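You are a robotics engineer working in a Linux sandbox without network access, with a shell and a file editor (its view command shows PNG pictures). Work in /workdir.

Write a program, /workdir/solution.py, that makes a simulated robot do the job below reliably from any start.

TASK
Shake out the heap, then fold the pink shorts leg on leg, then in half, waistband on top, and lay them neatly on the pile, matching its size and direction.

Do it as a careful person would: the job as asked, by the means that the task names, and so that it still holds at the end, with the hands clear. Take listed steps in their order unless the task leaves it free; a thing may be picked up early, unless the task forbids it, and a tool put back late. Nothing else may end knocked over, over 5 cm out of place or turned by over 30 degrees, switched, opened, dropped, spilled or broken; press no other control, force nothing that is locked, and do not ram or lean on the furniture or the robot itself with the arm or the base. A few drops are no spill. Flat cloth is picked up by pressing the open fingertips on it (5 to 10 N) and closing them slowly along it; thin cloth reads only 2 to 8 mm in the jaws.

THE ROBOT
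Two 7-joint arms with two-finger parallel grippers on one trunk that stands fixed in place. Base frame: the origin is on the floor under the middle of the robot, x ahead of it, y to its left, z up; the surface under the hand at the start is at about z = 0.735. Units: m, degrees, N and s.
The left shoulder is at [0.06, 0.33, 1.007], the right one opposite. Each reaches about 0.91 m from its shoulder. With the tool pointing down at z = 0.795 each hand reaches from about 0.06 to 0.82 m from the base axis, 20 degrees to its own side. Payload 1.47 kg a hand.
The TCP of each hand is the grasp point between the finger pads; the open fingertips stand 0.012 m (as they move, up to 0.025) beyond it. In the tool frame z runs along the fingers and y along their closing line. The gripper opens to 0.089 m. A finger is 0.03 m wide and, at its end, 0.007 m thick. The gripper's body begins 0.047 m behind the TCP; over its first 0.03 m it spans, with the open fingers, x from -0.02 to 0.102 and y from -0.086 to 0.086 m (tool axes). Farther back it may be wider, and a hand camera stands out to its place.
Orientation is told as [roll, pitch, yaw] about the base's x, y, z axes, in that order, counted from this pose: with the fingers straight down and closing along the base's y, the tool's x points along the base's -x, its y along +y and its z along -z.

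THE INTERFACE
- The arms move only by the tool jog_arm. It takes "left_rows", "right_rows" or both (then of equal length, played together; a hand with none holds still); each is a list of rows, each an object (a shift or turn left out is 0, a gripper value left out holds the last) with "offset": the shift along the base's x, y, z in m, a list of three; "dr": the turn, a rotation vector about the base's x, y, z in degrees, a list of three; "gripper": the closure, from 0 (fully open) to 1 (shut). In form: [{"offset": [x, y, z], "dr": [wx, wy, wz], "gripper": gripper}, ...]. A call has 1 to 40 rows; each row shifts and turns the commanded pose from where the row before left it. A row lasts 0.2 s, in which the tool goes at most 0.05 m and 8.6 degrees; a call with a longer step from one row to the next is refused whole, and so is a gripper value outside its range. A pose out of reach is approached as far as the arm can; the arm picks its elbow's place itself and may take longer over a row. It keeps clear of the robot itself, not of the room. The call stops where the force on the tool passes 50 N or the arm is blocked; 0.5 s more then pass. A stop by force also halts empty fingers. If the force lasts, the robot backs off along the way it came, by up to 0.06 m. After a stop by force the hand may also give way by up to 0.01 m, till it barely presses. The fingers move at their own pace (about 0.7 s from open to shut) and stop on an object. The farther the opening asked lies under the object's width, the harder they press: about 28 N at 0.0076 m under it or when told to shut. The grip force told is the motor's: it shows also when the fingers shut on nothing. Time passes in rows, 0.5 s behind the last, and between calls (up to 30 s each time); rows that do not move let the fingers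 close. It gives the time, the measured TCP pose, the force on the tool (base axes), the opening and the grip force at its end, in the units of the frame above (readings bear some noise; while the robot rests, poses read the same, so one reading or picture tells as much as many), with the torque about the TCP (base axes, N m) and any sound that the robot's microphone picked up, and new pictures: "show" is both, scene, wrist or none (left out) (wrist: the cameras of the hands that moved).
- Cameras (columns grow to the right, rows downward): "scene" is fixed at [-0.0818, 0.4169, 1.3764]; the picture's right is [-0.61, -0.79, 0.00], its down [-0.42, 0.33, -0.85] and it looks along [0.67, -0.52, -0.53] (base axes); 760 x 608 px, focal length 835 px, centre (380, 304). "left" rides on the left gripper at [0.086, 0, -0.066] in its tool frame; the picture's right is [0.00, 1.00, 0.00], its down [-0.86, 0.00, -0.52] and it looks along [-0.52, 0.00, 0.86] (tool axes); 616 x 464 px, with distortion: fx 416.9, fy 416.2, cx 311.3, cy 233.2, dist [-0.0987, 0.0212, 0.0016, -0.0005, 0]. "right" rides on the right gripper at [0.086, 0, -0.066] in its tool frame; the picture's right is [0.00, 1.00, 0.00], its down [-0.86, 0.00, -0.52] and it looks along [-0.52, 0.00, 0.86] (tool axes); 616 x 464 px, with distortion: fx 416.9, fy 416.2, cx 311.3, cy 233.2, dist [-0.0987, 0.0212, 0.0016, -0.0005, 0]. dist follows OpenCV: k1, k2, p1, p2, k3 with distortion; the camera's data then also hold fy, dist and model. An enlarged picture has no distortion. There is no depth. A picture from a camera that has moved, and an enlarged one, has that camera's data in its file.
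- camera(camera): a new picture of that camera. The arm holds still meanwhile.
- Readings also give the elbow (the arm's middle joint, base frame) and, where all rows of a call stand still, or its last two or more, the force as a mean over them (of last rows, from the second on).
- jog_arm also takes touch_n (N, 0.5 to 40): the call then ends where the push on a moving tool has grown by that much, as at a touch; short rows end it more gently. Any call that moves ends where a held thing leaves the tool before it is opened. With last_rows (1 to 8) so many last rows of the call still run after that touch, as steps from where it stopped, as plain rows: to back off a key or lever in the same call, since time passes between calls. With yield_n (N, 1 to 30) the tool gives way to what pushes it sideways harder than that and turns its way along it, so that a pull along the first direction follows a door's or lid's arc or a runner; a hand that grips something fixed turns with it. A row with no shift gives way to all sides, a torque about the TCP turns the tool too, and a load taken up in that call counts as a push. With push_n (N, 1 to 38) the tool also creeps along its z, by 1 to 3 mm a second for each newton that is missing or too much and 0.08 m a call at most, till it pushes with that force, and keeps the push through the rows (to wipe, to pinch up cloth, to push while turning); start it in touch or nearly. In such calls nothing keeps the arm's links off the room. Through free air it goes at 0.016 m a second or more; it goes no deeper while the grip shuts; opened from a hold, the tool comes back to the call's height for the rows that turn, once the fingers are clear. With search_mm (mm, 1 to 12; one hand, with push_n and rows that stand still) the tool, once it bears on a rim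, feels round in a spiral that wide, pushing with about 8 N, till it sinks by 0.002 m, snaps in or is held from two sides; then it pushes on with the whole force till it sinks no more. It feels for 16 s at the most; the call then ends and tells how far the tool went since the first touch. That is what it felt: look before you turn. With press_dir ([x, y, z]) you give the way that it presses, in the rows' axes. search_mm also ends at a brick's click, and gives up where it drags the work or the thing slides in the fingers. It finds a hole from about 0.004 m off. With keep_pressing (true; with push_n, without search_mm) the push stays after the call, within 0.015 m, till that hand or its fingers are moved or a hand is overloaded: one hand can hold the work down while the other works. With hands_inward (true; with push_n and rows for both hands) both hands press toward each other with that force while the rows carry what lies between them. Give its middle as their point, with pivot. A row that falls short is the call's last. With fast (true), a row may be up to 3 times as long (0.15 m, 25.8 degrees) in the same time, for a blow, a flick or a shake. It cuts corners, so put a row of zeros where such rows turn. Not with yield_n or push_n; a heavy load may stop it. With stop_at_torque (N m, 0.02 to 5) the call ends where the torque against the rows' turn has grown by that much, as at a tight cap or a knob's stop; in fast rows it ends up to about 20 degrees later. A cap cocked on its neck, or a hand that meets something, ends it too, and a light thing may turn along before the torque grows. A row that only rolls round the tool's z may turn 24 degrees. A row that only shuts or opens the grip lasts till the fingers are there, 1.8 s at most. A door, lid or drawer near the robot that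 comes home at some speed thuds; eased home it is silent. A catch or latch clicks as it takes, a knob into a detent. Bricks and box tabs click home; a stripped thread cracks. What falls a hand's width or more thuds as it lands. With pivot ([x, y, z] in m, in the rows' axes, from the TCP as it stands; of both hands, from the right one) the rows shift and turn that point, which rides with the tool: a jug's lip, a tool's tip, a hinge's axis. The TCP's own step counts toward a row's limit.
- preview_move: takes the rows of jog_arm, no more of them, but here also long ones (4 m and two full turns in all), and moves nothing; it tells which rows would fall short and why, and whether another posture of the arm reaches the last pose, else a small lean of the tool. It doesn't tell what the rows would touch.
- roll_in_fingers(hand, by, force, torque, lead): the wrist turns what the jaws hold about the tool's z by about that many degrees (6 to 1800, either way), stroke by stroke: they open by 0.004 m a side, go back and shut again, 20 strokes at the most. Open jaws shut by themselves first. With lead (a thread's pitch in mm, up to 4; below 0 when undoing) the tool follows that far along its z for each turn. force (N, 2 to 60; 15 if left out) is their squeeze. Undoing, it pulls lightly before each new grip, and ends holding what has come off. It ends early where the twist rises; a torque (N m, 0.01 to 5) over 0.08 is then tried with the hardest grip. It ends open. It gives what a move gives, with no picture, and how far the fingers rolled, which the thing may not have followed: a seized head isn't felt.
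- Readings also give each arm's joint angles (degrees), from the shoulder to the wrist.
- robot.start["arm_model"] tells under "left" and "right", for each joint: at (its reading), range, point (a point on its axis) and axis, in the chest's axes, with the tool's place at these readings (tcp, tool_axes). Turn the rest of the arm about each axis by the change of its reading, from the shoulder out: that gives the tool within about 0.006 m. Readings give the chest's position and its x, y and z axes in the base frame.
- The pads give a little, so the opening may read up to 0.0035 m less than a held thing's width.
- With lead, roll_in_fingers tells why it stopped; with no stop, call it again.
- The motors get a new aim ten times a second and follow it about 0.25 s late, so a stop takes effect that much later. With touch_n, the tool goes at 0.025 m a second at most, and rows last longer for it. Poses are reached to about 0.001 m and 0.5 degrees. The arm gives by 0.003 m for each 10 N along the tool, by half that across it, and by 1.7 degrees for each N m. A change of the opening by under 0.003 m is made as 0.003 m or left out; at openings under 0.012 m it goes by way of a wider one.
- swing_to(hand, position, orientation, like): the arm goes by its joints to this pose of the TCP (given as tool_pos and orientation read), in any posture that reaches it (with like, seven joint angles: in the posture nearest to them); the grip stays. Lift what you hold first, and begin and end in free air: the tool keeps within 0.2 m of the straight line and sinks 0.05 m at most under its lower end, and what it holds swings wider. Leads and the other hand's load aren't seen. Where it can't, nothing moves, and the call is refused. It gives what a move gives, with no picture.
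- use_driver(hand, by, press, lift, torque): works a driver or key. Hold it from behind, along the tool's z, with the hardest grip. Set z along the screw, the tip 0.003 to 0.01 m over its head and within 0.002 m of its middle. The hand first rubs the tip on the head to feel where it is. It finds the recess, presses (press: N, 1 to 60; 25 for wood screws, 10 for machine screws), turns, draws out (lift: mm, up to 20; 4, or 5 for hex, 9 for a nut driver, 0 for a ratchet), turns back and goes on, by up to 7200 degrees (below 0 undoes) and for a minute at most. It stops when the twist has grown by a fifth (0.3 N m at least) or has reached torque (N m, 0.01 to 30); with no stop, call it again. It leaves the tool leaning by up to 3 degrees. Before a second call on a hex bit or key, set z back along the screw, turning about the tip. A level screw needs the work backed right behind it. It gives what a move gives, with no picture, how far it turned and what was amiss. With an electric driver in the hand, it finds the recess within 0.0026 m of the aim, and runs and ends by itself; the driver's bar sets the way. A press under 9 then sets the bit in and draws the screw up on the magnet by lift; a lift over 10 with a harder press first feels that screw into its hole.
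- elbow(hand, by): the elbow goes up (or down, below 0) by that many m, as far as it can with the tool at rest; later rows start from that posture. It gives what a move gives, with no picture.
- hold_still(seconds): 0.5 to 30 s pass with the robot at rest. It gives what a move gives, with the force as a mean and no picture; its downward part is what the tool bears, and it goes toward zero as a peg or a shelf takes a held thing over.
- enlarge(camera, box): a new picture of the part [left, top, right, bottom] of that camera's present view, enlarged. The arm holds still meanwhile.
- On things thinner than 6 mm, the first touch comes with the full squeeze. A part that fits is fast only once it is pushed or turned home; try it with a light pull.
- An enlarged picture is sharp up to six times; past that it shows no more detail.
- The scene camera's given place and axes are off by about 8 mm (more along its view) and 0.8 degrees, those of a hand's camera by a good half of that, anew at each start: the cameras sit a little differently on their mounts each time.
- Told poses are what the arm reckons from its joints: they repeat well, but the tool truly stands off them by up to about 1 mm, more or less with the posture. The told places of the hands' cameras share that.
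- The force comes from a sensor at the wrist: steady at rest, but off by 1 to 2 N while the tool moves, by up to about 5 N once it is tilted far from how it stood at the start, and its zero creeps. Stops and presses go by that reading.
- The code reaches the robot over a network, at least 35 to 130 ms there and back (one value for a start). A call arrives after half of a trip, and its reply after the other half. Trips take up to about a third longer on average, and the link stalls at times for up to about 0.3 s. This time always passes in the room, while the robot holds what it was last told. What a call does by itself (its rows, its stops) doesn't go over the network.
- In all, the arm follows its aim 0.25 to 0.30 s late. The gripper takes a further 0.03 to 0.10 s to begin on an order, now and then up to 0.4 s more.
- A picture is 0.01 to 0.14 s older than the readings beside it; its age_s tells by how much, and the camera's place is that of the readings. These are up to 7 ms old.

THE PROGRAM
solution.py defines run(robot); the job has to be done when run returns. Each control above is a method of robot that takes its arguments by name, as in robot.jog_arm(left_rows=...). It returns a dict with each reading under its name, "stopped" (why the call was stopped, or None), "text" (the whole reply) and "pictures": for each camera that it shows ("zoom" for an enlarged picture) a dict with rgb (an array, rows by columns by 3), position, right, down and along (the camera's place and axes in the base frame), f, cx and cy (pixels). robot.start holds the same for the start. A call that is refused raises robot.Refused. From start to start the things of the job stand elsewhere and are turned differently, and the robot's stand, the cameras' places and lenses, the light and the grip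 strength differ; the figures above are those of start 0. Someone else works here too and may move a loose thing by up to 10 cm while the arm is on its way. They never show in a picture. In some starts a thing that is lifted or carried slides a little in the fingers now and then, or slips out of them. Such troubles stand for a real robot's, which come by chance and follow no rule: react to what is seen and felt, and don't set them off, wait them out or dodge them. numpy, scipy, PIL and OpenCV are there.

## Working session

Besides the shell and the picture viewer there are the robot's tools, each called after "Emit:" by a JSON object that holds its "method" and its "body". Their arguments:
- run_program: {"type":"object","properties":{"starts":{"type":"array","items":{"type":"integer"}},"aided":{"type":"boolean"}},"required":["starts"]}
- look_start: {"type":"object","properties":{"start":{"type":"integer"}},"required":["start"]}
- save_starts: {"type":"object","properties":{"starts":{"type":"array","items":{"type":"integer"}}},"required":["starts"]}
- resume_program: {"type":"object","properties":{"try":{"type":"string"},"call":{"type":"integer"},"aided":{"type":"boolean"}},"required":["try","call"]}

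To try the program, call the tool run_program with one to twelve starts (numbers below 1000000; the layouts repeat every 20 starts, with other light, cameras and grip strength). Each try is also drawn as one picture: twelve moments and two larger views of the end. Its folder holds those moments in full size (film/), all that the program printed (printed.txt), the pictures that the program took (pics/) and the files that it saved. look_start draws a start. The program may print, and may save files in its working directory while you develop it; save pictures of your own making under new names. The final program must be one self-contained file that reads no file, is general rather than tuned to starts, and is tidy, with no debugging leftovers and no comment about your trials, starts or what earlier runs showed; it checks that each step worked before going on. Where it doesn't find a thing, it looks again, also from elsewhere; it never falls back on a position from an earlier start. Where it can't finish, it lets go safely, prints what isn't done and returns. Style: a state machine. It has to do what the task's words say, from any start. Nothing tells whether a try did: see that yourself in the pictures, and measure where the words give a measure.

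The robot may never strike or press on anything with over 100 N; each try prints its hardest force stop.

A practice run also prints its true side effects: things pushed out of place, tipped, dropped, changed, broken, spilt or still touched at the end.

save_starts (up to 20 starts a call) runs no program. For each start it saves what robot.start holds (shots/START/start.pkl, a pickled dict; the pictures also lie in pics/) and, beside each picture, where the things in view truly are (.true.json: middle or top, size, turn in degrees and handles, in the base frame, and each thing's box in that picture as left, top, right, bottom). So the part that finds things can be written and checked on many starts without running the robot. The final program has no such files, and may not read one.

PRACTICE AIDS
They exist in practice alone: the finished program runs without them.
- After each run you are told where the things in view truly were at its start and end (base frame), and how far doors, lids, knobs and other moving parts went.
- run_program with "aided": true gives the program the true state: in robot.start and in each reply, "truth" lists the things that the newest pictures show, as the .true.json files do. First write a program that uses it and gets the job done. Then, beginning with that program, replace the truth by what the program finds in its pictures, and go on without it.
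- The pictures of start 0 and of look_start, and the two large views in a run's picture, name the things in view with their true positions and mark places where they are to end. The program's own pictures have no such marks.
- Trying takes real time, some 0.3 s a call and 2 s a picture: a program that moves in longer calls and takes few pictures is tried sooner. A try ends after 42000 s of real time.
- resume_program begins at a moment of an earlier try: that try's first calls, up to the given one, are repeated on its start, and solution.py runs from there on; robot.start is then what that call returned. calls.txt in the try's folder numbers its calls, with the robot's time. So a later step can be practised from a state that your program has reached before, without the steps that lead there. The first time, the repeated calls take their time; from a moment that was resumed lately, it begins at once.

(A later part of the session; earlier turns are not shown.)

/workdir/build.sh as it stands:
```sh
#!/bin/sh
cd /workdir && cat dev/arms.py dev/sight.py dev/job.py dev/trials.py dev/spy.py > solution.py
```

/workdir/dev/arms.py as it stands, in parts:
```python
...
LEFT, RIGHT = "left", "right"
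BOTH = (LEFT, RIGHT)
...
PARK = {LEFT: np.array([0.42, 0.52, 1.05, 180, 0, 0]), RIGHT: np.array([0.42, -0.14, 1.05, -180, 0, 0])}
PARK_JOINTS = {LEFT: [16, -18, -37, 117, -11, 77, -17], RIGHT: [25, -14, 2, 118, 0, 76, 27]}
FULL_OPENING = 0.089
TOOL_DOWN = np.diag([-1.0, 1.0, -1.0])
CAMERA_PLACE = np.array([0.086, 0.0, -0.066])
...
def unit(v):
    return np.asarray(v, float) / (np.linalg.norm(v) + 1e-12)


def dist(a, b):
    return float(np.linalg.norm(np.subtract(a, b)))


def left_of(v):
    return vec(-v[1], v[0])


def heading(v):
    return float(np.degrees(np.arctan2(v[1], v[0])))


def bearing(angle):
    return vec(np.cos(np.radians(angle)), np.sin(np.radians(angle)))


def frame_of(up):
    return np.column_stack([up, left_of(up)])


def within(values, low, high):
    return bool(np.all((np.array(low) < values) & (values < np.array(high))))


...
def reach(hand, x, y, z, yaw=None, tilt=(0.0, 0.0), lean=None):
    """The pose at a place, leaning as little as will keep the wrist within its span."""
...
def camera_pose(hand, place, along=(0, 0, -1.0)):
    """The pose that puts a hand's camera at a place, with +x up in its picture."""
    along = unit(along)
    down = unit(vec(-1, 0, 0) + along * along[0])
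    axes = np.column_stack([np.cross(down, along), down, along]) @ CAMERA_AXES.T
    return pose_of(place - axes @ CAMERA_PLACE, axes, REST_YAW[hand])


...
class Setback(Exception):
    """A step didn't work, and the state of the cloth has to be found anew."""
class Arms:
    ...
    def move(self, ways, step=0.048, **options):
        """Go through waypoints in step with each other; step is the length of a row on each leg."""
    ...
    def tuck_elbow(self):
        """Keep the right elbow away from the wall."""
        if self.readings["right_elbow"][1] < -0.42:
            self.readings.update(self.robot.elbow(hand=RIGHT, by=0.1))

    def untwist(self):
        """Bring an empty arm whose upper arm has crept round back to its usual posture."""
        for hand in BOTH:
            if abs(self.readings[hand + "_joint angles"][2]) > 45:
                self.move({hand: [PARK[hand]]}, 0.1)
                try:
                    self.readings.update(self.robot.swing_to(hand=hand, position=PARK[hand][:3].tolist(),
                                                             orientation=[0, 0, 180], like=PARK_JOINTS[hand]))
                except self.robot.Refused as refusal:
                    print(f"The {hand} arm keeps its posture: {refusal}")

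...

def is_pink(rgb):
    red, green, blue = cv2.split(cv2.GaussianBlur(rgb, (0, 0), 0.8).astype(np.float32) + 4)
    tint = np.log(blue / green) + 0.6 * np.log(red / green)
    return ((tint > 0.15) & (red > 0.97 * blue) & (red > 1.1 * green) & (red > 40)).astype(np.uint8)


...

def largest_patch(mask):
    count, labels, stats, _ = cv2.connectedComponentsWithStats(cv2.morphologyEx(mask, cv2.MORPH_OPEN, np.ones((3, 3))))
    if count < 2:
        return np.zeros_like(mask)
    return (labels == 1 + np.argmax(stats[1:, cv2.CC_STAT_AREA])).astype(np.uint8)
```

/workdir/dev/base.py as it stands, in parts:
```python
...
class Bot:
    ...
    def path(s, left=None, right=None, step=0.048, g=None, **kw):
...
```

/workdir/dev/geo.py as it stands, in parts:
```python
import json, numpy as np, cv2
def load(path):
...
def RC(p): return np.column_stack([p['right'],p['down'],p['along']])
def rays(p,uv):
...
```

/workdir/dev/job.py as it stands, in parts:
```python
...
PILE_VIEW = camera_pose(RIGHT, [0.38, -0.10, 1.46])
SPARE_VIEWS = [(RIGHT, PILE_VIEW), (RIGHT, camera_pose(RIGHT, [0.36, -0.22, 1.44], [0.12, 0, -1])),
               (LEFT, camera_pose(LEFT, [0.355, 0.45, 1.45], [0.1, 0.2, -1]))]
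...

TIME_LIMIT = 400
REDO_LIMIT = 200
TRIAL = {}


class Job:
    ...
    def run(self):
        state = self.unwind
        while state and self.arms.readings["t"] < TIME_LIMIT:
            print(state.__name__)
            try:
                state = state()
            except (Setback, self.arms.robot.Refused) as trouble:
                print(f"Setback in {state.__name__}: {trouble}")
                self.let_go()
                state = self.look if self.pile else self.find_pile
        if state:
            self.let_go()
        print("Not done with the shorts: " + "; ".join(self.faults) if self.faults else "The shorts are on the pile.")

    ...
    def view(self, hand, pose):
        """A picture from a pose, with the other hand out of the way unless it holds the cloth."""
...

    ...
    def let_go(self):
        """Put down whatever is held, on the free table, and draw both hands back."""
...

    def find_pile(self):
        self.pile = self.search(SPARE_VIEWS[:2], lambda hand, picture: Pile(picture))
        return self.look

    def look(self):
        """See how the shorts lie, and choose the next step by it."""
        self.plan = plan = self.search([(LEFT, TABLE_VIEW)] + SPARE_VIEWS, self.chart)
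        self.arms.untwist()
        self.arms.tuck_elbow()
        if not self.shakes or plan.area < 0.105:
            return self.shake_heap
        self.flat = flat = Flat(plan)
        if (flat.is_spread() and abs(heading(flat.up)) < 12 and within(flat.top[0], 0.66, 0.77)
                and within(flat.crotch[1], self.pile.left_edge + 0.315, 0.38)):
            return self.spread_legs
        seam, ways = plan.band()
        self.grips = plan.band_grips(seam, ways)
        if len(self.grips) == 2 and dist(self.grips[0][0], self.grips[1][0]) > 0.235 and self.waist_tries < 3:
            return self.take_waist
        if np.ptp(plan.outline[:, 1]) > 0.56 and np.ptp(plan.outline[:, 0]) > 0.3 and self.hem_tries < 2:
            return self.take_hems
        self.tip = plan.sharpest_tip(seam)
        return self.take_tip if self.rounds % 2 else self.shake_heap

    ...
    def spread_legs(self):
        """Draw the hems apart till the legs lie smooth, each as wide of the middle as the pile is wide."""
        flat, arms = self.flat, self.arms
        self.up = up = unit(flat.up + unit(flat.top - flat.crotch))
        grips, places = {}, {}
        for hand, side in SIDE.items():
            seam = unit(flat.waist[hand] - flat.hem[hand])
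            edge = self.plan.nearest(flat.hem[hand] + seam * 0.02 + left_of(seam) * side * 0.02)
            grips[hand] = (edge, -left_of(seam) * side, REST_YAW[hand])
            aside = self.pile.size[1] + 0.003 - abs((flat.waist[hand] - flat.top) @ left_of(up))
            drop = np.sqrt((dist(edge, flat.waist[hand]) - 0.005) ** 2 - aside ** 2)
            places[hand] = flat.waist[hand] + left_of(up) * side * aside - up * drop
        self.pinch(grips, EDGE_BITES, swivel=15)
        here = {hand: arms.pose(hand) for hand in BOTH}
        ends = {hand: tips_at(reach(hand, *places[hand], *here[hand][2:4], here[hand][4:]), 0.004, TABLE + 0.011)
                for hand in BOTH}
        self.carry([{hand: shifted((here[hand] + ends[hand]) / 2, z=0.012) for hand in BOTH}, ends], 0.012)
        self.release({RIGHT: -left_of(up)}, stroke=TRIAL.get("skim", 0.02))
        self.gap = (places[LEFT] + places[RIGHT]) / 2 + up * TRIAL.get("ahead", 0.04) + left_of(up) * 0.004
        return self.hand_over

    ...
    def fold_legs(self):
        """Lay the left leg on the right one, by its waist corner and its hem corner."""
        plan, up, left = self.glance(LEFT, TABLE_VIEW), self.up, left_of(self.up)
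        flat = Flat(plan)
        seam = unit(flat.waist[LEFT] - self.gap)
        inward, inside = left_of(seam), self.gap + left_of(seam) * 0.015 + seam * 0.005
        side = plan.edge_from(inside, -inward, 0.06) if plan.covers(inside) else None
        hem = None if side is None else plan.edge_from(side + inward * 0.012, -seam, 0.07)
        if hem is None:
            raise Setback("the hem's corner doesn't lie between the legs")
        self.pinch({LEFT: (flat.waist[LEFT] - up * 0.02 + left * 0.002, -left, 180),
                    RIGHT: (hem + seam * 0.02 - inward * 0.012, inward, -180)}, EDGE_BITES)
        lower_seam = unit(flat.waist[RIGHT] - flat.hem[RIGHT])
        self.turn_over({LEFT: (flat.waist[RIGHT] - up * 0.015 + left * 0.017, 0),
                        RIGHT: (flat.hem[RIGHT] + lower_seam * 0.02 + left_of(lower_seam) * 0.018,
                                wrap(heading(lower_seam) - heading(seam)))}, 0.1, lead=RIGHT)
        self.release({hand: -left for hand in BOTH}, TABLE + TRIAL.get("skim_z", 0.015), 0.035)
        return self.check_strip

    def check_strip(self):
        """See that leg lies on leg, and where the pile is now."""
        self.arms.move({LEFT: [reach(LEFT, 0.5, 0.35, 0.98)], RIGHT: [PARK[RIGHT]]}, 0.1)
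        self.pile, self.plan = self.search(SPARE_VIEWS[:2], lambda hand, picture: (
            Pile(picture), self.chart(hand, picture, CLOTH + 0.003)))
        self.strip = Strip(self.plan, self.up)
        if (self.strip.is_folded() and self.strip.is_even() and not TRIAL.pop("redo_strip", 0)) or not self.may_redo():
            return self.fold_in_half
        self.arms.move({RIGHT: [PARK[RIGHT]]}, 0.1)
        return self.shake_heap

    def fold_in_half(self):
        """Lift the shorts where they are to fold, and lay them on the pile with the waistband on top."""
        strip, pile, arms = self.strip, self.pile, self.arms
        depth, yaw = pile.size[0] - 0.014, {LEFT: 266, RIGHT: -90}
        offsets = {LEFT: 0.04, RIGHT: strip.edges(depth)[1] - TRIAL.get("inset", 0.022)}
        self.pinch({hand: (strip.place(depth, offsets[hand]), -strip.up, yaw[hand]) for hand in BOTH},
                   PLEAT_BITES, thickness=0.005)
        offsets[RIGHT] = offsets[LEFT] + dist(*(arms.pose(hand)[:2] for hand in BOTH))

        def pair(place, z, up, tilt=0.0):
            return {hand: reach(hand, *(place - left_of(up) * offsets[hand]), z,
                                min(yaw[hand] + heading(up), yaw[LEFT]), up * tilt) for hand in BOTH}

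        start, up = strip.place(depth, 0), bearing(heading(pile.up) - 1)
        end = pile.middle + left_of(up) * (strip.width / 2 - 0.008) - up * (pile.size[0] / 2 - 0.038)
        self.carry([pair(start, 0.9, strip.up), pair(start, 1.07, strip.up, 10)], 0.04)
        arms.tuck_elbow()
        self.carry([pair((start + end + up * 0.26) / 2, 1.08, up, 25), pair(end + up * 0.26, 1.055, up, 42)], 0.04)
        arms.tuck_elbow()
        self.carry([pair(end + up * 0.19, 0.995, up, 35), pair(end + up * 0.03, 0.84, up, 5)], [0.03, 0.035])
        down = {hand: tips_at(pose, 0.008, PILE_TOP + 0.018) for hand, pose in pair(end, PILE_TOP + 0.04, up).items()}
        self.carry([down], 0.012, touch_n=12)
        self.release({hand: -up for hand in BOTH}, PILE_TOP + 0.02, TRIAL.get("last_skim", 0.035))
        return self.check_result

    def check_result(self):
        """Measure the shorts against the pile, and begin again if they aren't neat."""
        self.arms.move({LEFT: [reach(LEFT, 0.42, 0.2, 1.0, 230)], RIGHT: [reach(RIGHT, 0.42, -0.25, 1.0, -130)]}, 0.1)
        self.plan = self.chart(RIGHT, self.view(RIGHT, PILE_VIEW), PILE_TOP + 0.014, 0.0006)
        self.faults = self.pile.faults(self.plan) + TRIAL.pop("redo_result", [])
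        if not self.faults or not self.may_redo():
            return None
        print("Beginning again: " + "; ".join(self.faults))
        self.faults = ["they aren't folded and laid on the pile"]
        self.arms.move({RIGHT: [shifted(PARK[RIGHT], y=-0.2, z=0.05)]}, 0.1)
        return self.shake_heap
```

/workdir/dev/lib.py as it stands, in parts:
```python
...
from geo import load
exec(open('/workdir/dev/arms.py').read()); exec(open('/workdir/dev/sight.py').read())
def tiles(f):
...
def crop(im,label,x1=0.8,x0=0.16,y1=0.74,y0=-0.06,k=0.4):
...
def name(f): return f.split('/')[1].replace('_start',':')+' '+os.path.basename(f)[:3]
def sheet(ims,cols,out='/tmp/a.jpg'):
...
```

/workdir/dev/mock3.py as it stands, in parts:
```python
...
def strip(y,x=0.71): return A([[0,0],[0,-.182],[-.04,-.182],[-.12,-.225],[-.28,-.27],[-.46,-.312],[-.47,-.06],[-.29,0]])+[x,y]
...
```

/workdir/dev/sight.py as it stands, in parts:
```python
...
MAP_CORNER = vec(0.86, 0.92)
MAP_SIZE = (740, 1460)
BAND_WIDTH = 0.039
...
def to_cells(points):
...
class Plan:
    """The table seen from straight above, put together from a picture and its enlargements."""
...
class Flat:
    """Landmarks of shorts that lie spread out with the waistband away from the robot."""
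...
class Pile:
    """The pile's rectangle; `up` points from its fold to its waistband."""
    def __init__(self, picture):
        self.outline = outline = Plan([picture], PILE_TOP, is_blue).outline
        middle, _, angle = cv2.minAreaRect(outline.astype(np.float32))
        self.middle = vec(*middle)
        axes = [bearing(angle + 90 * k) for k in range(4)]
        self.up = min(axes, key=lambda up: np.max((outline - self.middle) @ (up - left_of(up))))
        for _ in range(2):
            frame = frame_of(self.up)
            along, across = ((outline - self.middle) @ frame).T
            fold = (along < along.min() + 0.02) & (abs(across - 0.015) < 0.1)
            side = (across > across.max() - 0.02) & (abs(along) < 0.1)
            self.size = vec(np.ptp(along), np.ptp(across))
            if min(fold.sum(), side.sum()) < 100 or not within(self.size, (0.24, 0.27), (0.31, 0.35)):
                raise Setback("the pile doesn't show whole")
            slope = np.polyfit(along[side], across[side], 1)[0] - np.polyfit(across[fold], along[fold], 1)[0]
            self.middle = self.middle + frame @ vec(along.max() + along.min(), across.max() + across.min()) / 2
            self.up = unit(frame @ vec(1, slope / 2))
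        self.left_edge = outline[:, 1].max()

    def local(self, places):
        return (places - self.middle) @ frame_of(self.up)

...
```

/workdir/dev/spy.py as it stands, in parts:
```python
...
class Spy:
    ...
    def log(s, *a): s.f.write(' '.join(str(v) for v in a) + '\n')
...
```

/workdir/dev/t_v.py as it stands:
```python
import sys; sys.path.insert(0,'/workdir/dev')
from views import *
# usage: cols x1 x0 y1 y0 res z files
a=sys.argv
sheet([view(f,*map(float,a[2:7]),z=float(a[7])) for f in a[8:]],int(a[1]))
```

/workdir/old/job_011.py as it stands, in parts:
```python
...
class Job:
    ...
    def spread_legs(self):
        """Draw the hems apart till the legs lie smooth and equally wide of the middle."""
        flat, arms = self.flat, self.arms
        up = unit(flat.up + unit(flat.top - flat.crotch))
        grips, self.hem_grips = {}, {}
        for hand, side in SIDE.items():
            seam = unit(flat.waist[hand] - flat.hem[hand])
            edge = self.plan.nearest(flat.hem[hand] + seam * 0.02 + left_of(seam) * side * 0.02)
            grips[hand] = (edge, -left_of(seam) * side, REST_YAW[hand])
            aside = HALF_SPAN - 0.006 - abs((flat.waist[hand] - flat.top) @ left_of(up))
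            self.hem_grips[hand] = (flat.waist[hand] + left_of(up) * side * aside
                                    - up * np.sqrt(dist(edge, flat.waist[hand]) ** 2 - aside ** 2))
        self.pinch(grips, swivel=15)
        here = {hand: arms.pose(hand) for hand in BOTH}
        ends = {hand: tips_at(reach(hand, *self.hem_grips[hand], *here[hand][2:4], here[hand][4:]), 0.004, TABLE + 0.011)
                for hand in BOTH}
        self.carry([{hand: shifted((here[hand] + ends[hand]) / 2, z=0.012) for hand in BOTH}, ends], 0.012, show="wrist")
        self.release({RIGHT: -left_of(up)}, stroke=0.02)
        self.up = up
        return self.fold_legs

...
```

View /tmp/a.jpg

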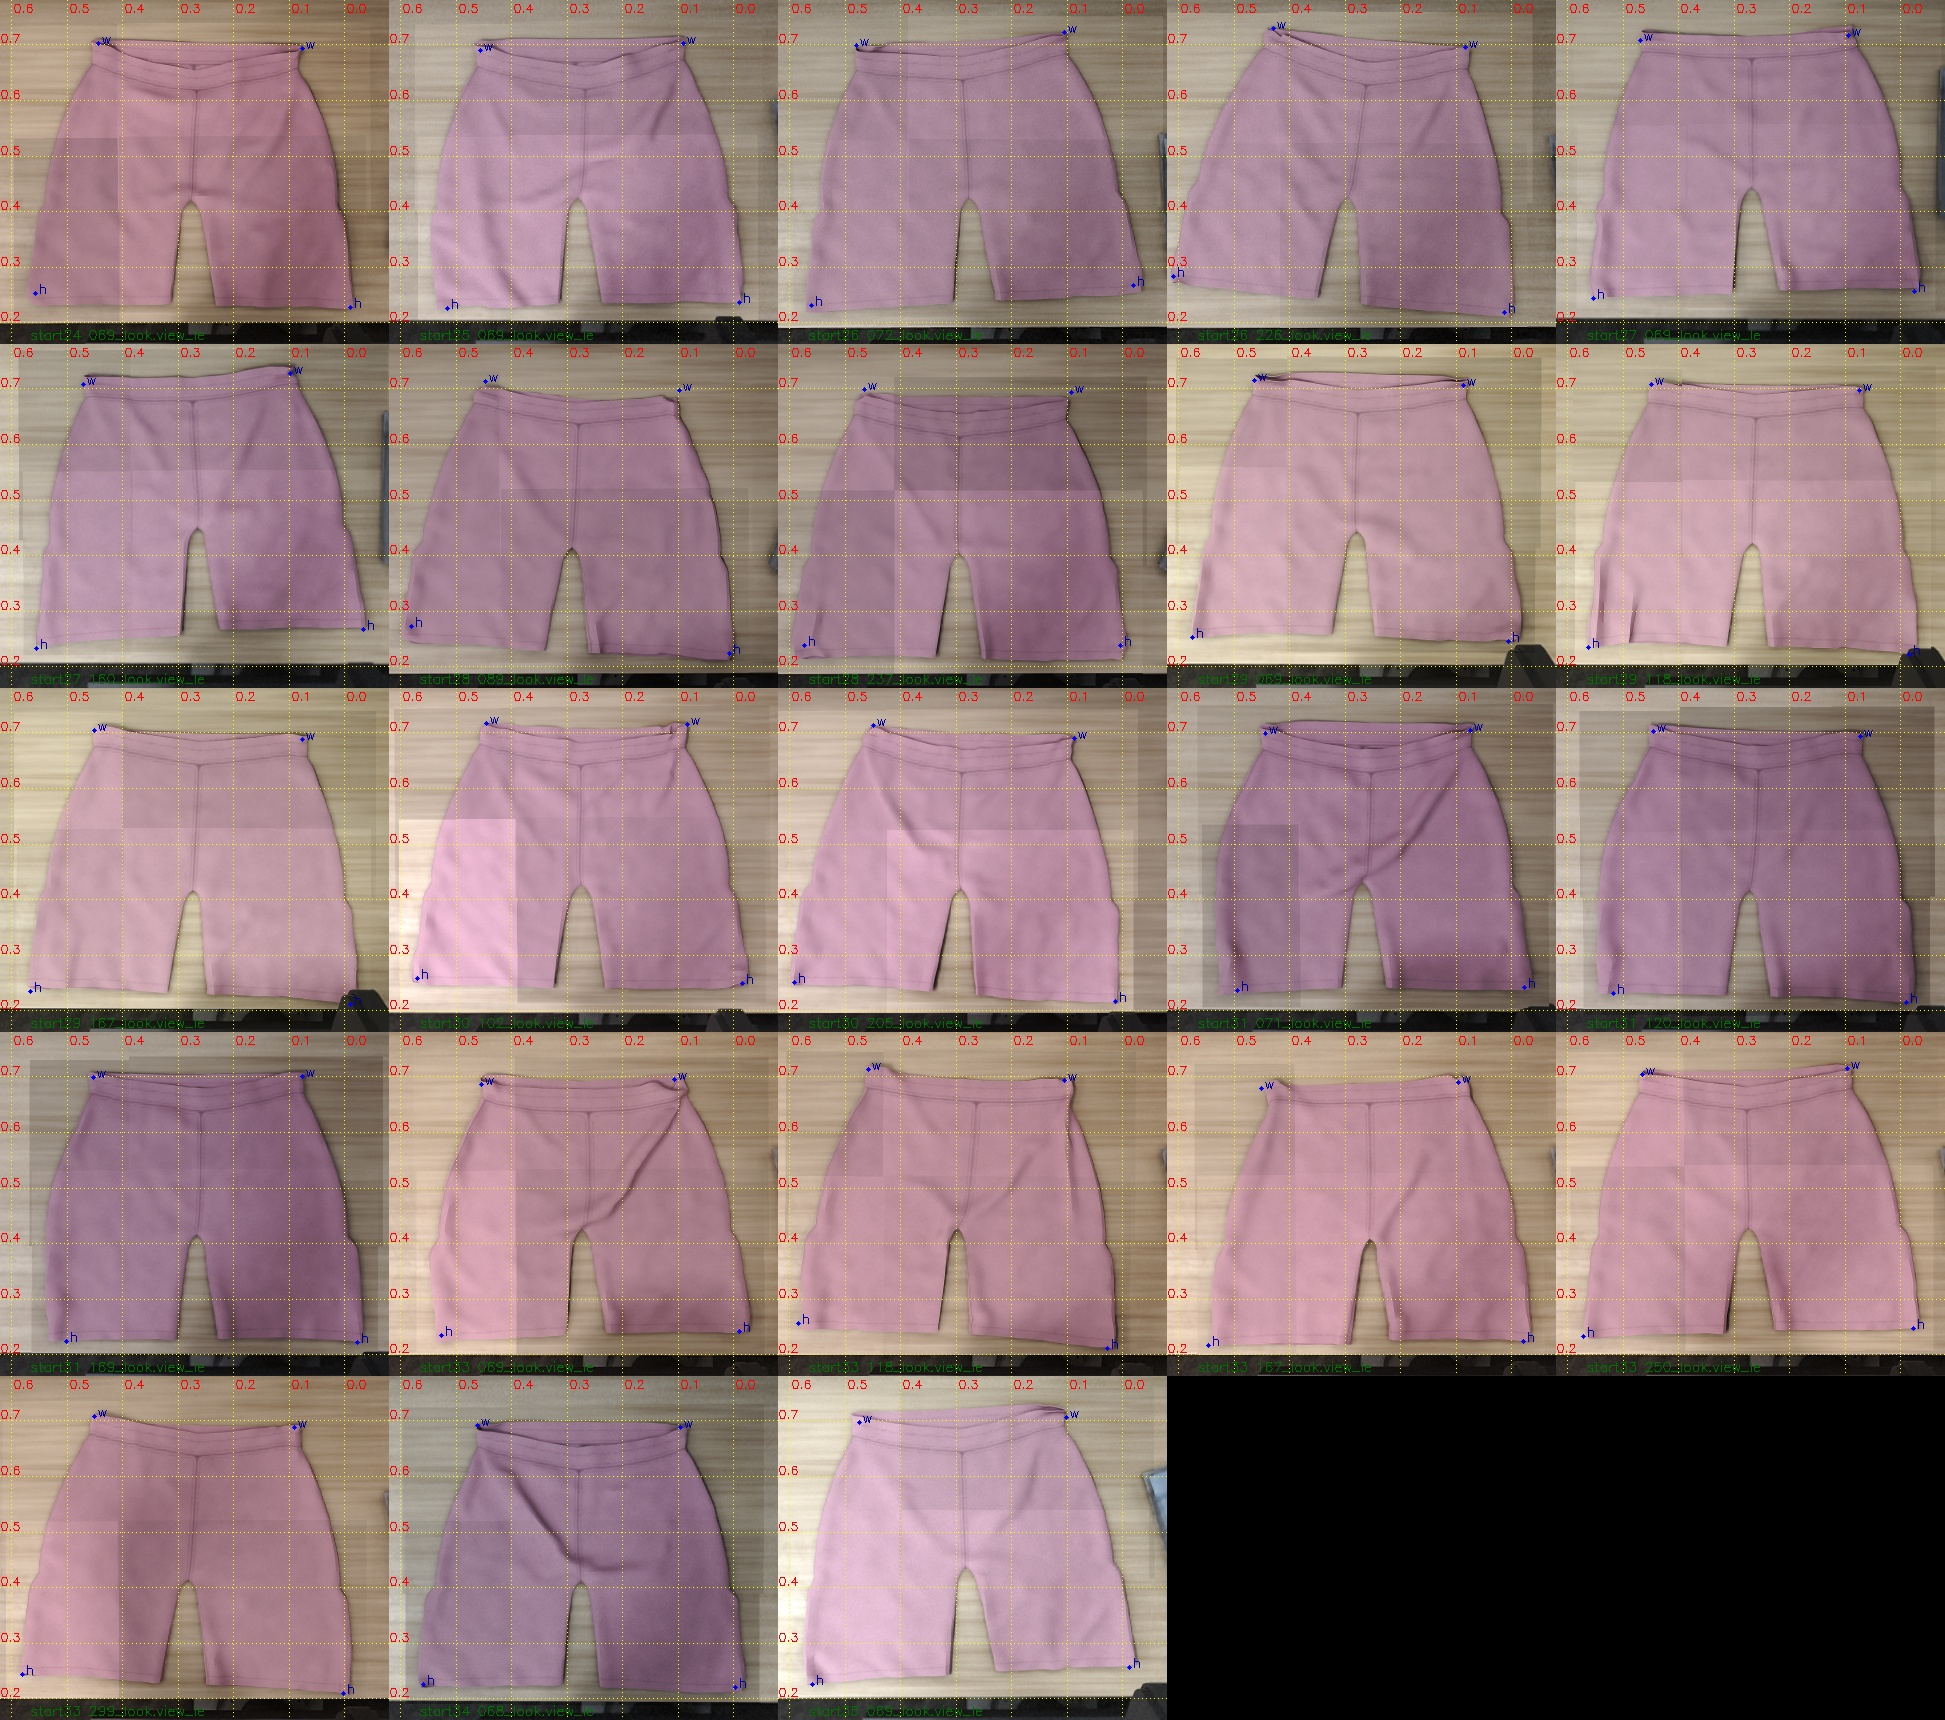

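```bash
cd /workdir; cat runs/012_start32/printed.txt | tail -5; head -12 runs/012_start24/calls.txt | cut -c1-200; ls runs/012_start24 runs/012_start24/pics | head -20; python3 dev/t_v.py 6 0.80 0.14 0.92 -0.08 0.0031 0.742 $(ls runs/012_start28/my/*{look.view_left,take_tail.view_right,shake_heap.view_left}.png | sort | sed -n '5,13p') $(ls runs/012_start29/my/*{look.view_left,take_tail.view_right,shake_heap.view_left}.png | sort | tail -6) $(ls runs/012_start31/my/*{look.view_left,take_tail.view_right,shake_heap.view_left}.png | sort | tail -6) $(ls runs/012_start26/my/*{look.view_left,take_tail.view_right,shake_heap.view_left}.png | sort | sed -n '6,12p') $(ls runs/012_start33/my/*{look.view_left,take_tail.view_right,shake_heap.view_left}.png | sort | tail -6 | head -3)
```

```text
1 0.1 s preview_move
2 2.4 s jog_arm
3 2.5 s preview_move
4 4.9 s jog_arm
5 5.1 s preview_move
6 6.7 s jog_arm
7 6.8 s enlarge
8 6.8 s enlarge
9 7.2 s preview_move
10 9.8 s jog_arm
11 15.2 s jog_arm
12 15.2 s preview_move
runs/012_start24:
calls.txt
film
film.png
log.txt
my
pics
printed.txt
solution.py

runs/012_start24/pics:
000_left.json
000_left.png
000_right.json
000_right.png
000_scene.json
000_scene.png
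004_left.json
004_left.png
004_right.json
```

View /tmp/a.jpg

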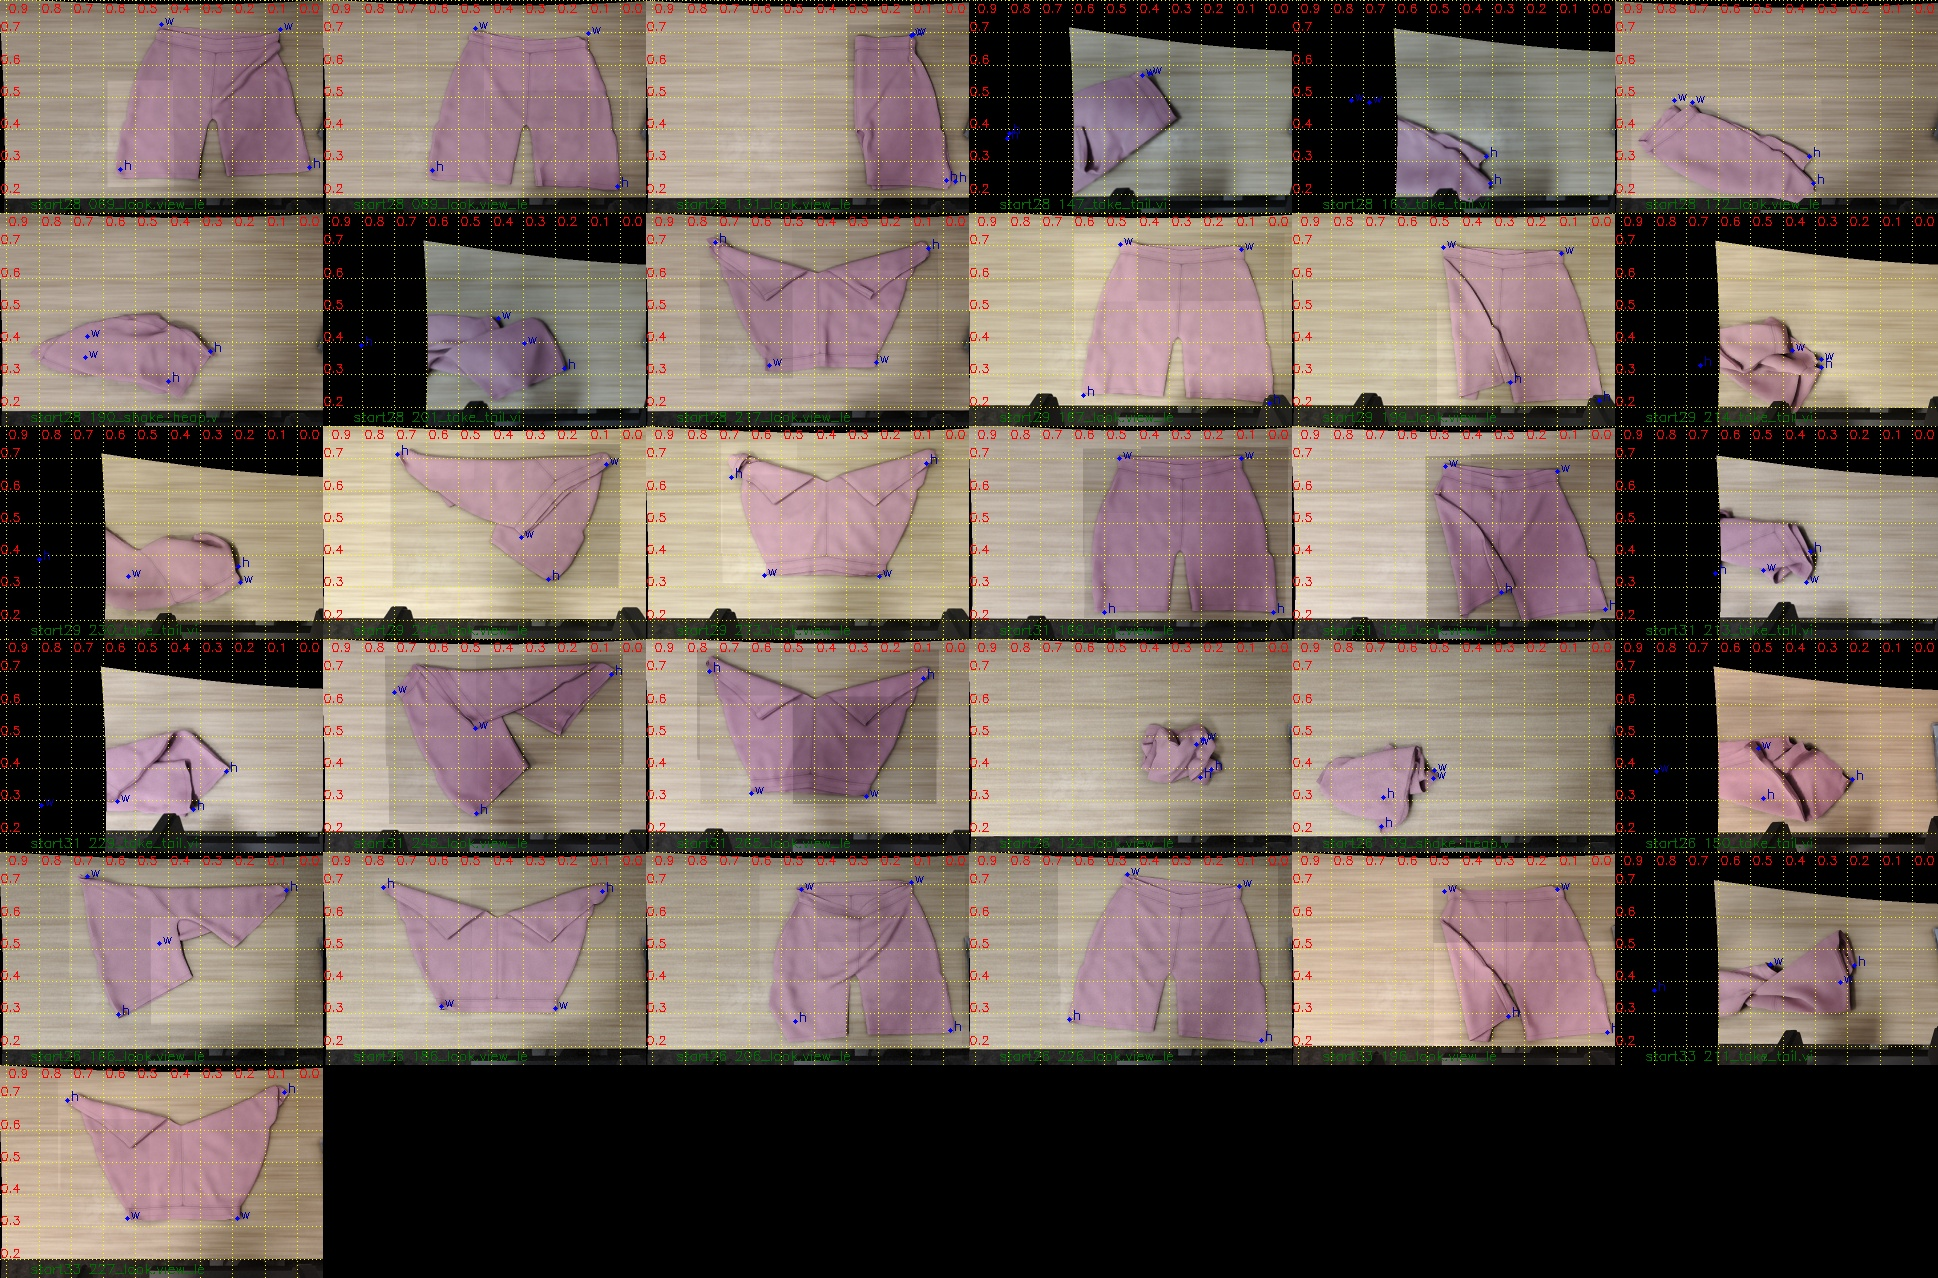

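```bash
cd /workdir; cat dev/t_f.py; python3 dev/t_f.py 'check_result.view_right' runs/012_start{24,25,27,30,34,35}; python3 - <<'E'
import json,glob
j=json.load(open(glob.glob('/workdir/runs/012_start24/my/*check_result.view_right.json')[0])); print(j['truth']); print(j['pile'])
E
```

```text
import sys,glob,json,os,re,numpy as np
# positions in the true pile's frame (along, across), mm
for d in sys.argv[2:]:
    print('==',d); last=None
    for f in sorted(glob.glob(d+'/my/*.json')):
        b=os.path.basename(f)
        if not re.search(sys.argv[1],b) or b[:3]==last or 'zoom' in b: continue
        last=b[:3]; j=json.load(open(f)); t=j['truth']; P=j['pile']; a=np.radians(P['yaw']+90)
        Fr=np.array([[np.cos(a),-np.sin(a)],[np.sin(a),np.cos(a)]]); g=lambda p:'%4d %4d %3d'%(*np.round(1000*((np.array(p[:2])-P['centre'][:2])@Fr)),round(1000*(p[2]-.767)))
        H=j['hands']
        print(b[:3],'L',g(H['left']),'R',g(H['right']),'|h',' |h'.join(g(p) for p in t['own_corners'][:2]),'|w',' |w'.join(g(p) for p in t['own_corners'][2:]),'|n',g(t['neck']),'top',round(1000*(t['top_z']-.767)), '\n     corners '+' |'.join(g(p) for p in t['corners']) if 'result' in b else '')
== runs/012_start24
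122 L  -74  779 283 R  -98  156 592 |h   77 -125 -10 |h  97 -133   6 |w  137  -28  14 |w 134  -22  23 |n  143  150  20 top 40 
     corners -116 -107  13 |  97 -133   6 | 144  151  11 | -92  164  22
== runs/012_start25
122 L   89  766 283 R -108  176 592 |h   67  -97   2 |h  86 -141  -3 |w  145    5  11 |w 132    0  18 |n  127  170  15 top 36 
     corners -113  158  30 |-113 -106  15 |  86 -141  -3 | 125  177   9
== runs/012_start27
213 L  -72  749 283 R -162  128 592 |h   73 -150   4 |h  42 -149   2 |w  148  -32  21 |w 147  -26   6 |n  152  137  14 top 35 
     corners -115 -118   9 |  73 -150   4 | 152  142   6 |-100  160  19
== runs/012_start30
258 L   28  796 283 R -148  198 592 |h   73 -148  -2 |h  95 -144  -3 |w  137  -33  11 |w 131  -20  29 |n  132  144  16 top 36 
     corners -112  150  26 |-120 -120  16 |  95 -144  -3 | 132  144  16
== runs/012_start34
121 L -154  787 283 R -159  159 592 |h   76 -136   1 |h  97 -136  11 |w  120  -20   9 |w 130  -28  27 |n  149  145  21 top 33 
     corners -124 -105  25 |  97 -136  11 | 150  147  11 |-103  162  10
== runs/012_start35
122 L  152  741 284 R -115  175 592 |h   49 -142   1 |h  74 -146  16 |w  133  -24  16 |w 126  -19  19 |n  134  156  23 top 38 
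     corners -111  151  15 |-133 -107  16 |  74 -146  16 | 135  158  14
{'name': 'pink pyjama shorts', 'centre': [0.431, -0.235, 0.778], 'corners': [[0.301, -0.359, 0.78], [0.511, -0.404, 0.773], [0.583, -0.125, 0.778], [0.349, -0.092, 0.789]], 'top_z': 0.807, 'own_corners': [[0.492, -0.394, 0.757], [0.511, -0.404, 0.773], [0.56, -0.303, 0.781], [0.558, -0.297, 0.79]], 'lies_open': 0.29, 'neck': [0.582, -0.126, 0.787]}
{'name': 'folded shorts', 'centre': [0.426, -0.263, 0.759], 'size': [0.317, 0.278, 0.016], 'yaw': -95.0, 'tilt': 0, 'foot_top_z': [0.751, 0.767]}
```

```bash
cd /workdir; python3 dev/t_v.py 5 0.78 0.16 0.42 -0.12 0.0014 0.745 runs/012_start*/my/*check_strip.view_right.png
```

```text
(no output)
```

View /tmp/a.jpg

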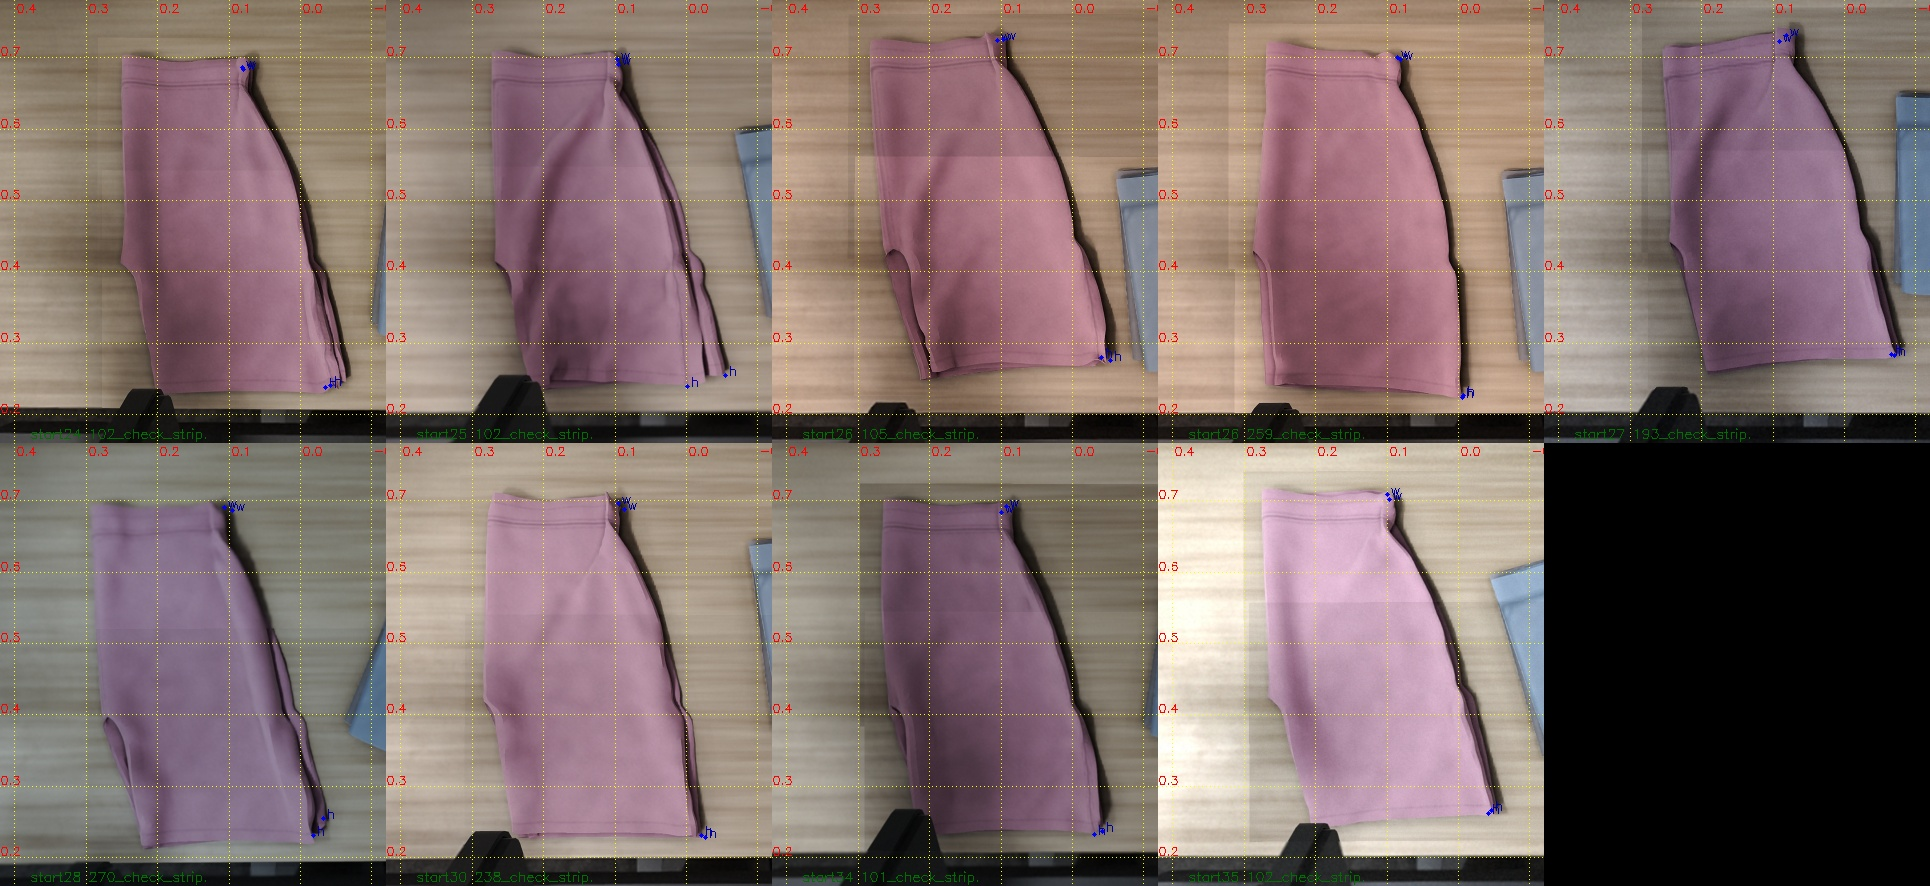

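```bash
cd /workdir; python3 - <<'E'
def sub(f,pairs):
    s=open(f).read()
    for a,b in pairs:
        assert s.count(a)==1,(f,a,s.count(a)); s=s.replace(a,b)
    open(f,'w').write(s)
s=open('dev/arms.py').read()
i,j=s.index('def is_pink'),s.index('def largest_patch')
s=s[:i]+'''def tints(rgb):
    """Each pixel's redness and blueness against the table, which is the yellowest thing in view."""
    red, green, blue = cv2.split(np.log(cv2.GaussianBlur(rgb, (0, 0), 0.8).astype(np.float32) + 4))
    redness, blueness, lit = red - green, blue - green, np.maximum(red, blue) > np.log(42)
    if not lit.any():
        raise Setback("the picture is dark")
    table = lit & (blueness <= np.percentile(blueness[lit], 30))
    return (redness - np.median(redness[table])) * lit, (blueness - np.median(blueness[table])) * lit


def is_pink(rgb):
    redness, blueness = tints(rgb)
    return ((blueness + 0.6 * redness > 0.22) & (redness > -0.01)).astype(np.uint8)


def is_blue(rgb):
    redness, blueness = tints(rgb)
    return ((redness < -0.15) & (blueness > 0.2)).astype(np.uint8)


'''+s[j:]
open('dev/arms.py','w').write(s)
sub('dev/arms.py',[
('FULL_OPENING = 0.089\n','TWIST_RANGE = {LEFT: (-65, 45), RIGHT: (-8, 18)}\nFULL_OPENING = 0.089\n'),
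('''        """Bring an empty arm whose upper arm has crept round back to its usual posture."""
        for hand in BOTH:
            if abs(self.readings[hand + "_joint angles"][2]) > 45:
''','''        """Bring an arm whose elbow has crept round back to its usual posture, clear of the wall."""
        for hand in BOTH:
            if not within(self.readings[hand + "_joint angles"][2], *TWIST_RANGE[hand]):
'''),
])
sub('dev/sight.py',[
('MAP_SIZE = (740, 1460)','MAP_SIZE = (700, 1460)'),
('''            if min(fold.sum(), side.sum()) < 100 or not within(self.size, (0.24, 0.27), (0.31, 0.35)):
''','''            if min(fold.sum(), side.sum()) < 100 or not within(self.size, (0.25, 0.28), (0.3, 0.335)):
'''),
('''        self.left_edge = outline[:, 1].max()
''','''        self.left_edge = outline[:, 1].max()
        if abs(heading(self.up)) > 45:
            raise Setback("the pile's waistband isn't on its far side")
'''),
])
sub('dev/job.py',[
('camera_pose(RIGHT, [0.36, -0.22, 1.44], [0.12, 0, -1])','camera_pose(RIGHT, [0.37, -0.17, 1.44], [0.08, 0, -1])'),
('TIME_LIMIT = 400\nREDO_LIMIT = 200\nTRIAL = {}\n','TIME_LIMIT = 330\nREDO_LIMIT = 200\nSETBACK_LIMIT = 10\n'),
('''        state = self.unwind
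        while state and self.arms.readings["t"] < TIME_LIMIT:
''','''        state, setbacks = self.unwind, 0
        while state and self.arms.readings["t"] < TIME_LIMIT and setbacks < SETBACK_LIMIT:
'''),
('''                self.let_go()
                state = self.look if''','''                setbacks += 1
                self.let_go()
                state = self.look if'''),
('''    def find_pile(self):
''','''    def find_pile(self):
        self.arms.untwist()
'''),
('''        self.arms.untwist()
        self.arms.tuck_elbow()
        if not self.shakes''','''        self.arms.move({RIGHT: [PARK[RIGHT]]}, 0.1)
        self.arms.untwist()
        if not self.shakes'''),
('''            aside = self.pile.size[1] + 0.003 - abs((flat.waist[hand] - flat.top) @ left_of(up))
''','''            width = min(self.pile.size[1] + 0.008, dist(flat.hem[hand], flat.inner_hem[hand]) + 0.063)
            aside = width - abs((flat.waist[hand] - flat.top) @ left_of(up))
'''),
('stroke=TRIAL.get("skim", 0.02))','stroke=0.02)'),
('''        self.gap = (places[LEFT] + places[RIGHT]) / 2 + up * TRIAL.get("ahead", 0.04) + left_of(up) * 0.004
''','''        inseam = (flat.crotch - (places[LEFT] + places[RIGHT]) / 2) @ up
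        self.gap = flat.crotch - up * (inseam - 0.04) + left_of(up) * 0.02
'''),
('''        flat = Flat(plan)
        seam = unit(flat.waist[LEFT] - self.gap)''','''        self.arms.untwist()
        flat = Flat(plan)
        seam = unit(flat.waist[LEFT] - self.gap)'''),
('TABLE + TRIAL.get("skim_z", 0.015), 0.035)','TABLE + 0.017, 0.035)'),
('''        self.arms.move({LEFT: [reach(LEFT, 0.5, 0.35, 0.98)], RIGHT: [PARK[RIGHT]]}, 0.1)
''','''        self.arms.tuck_elbow()
        self.arms.move({LEFT: [reach(LEFT, 0.5, 0.35, 0.98)], RIGHT: [PARK[RIGHT]]}, 0.1)
        self.arms.untwist()
'''),
(' and not TRIAL.pop("redo_strip", 0)) or',') or'),
('pile.size[0] - 0.014,','pile.size[0] - 0.011,'),
('- TRIAL.get("inset", 0.022)}','- 0.02}'),
('(strip.width / 2 - 0.008) - up * (pile.size[0] / 2 - 0.038)','(strip.width / 2 - 0.013) - up * (pile.size[0] / 2 - 0.029)'),
('TRIAL.get("last_skim", 0.035)','0.035'),
(' + TRIAL.pop("redo_result", [])',''),
])
E
cat > /tmp/c2.py <<'E'
import sys; sys.path.insert(0,'/workdir/dev')
from lib import *
for f in sorted(glob.glob('runs/01[12]_start*/my/004*right.png')+glob.glob('runs/012_start*/my/*check_strip.view_right.png')+glob.glob('runs/012_start32/my/006*right.png')):
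    p=load(f)
    try:
        P=Pile(p); t=p['pile']; a=t['yaw']+90
        print(name(f),np.round(1000*((P.middle-t['centre'][:2])@frame_of(bearing(a)))),round(heading(P.up)-a,1),P.size.round(3))
    except Setback as e: print(name(f),e)
E
python3 /tmp/c2.py
```

```text
011:13 004 [-1.  9.] -0.7 [0.276 0.308]
011:16 004 [ 1. 10.] -0.4 [0.271 0.302]
011:17 004 [5. 9.] 0.4 [0.272 0.302]
011:18 004 [-1.  9.] -0.3 [0.271 0.301]
011:19 004 [-3.  7.] 0.3 [0.271 0.303]
011:20 004 [1. 9.] -0.5 [0.269 0.3  ]
011:21 004 [14.  7.] -0.6 [0.273 0.304]
011:22 004 [2. 3.] 0.1 [0.274 0.308]
011:23 004 [2. 4.] 0.5 [0.273 0.305]
011:6 004 [-3.  3.] 0.6 [0.272 0.303]
011:8 004 [5. 9.] 0.2 [0.27  0.301]
011:9 004 [1. 9.] 0.4 [0.27  0.299]
012:24 004 [ 6. -4.] -0.7 [0.273 0.305]
012:24 102 [ 6. -4.] -0.6 [0.273 0.305]
012:25 004 [6. 7.] 0.5 [0.272 0.304]
012:25 102 [5. 7.] 0.5 [0.272 0.304]
012:26 004 [ 3. 10.] 0.2 [0.272 0.303]
012:26 105 [ 2. 10.] 0.1 [0.273 0.303]
012:26 259 [ 2. 10.] 0.2 [0.273 0.303]
012:27 004 [ 1. -2.] -0.3 [0.273 0.307]
012:27 193 [ 1. -1.] -0.5 [0.272 0.306]
012:28 004 [-3. 10.] 0.1 [0.275 0.307]
012:28 270 [-4. 10.] 0.1 [0.275 0.307]
012:29 004 [-3. 10.] -0.2 [0.272 0.302]
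012:30 004 [ 3. 11.] 0.3 [0.274 0.306]
012:30 238 [ 3. 11.] 0.2 [0.273 0.304]
012:31 004 [ 5. -1.] -0.0 [0.275 0.306]
012:32 004 [-2.  3.] 0.2 [0.271 0.301]
012:32 006 [-3.  1.] -0.2 [0.269 0.301]
012:33 004 [2. 8.] -0.2 [0.27 0.3 ]
012:34 004 [ 3. 10.] -0.6 [0.268 0.3  ]
012:34 101 [ 3. 10.] -0.5 [0.268 0.3  ]
012:35 004 [-2.  1.] 0.2 [0.27  0.302]
012:35 102 [-2.  1.] 0.1 [0.27  0.302]
```

```bash
cd /workdir; cat > /tmp/c3.py <<'E'
import sys; sys.path.insert(0,'/workdir/dev')
from lib import *
def old_pink(rgb):
    red, green, blue = cv2.split(cv2.GaussianBlur(rgb, (0, 0), 0.8).astype(np.float32) + 4)
    tint = np.log(blue / green) + 0.6 * np.log(red / green)
    return ((tint > 0.15) & (red > 0.97 * blue) & (red > 1.1 * green) & (red > 40)).astype(np.uint8)
R=[]
for pat in ('look.view_left','fold_legs.view_left','take_tail.view_right','shake_heap.view_left','check_strip.view_right','check_result.view_right'):
  D=[]
  for f in sorted(glob.glob(f'runs/012_start*/my/*{pat}.png')):
    ps=tiles(f); A=Plan(ps,0.742,old_pink); B=Plan(ps,0.742)
    d=(B.area-A.area)/len(B.outline)/1e-6; x=cv2.distanceTransform(A.mask^B.mask,cv2.DIST_L2,3).max(); D.append(d); R.append((x,d,f))
  print(pat,len(D),'mean growth mm',np.round(np.percentile(D,[0,10,50,90,100]),1))
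R.sort(reverse=True); ims=[]
for x,d,f in R[:15]:
    ps=tiles(f); A=Plan(ps,0.742,old_pink); B=Plan(ps,0.742); im=B.rgb.copy()
    cv2.polylines(im,[to_cells(A.outline).astype(np.int32)],True,(255,255,0),1); cv2.polylines(im,[to_cells(B.outline).astype(np.int32)],True,(0,255,255),2)
    c=B.points.mean(0); y1=min(c[1]+0.38,0.92); y1=max(y1,0.22)
    ims.append(cv2.resize(crop(im,name(f)+' %.0f'%x,x1=0.78,x0=0.16,y1=y1,y0=y1-0.76,k=0.5),(380,310)))
sheet(ims,5)
E
python3 /tmp/c3.py
```

```text
look.view_left 74 mean growth mm [-0.2 -0.1  0.1  0.8  1.4]
fold_legs.view_left 22 mean growth mm [-0.5 -0.4  0.1  1.4  1.7]
take_tail.view_right 22 mean growth mm [-0.4 -0.3 -0.  35.6 54.5]
shake_heap.view_left 16 mean growth mm [-0.4 -0.4  0.3  0.9  2.6]
check_strip.view_right 9 mean growth mm [-0.1 -0.   0.1  9.  44.1]
check_result.view_right 6 mean growth mm [0.1 0.1 0.2 0.4 0.4]
```

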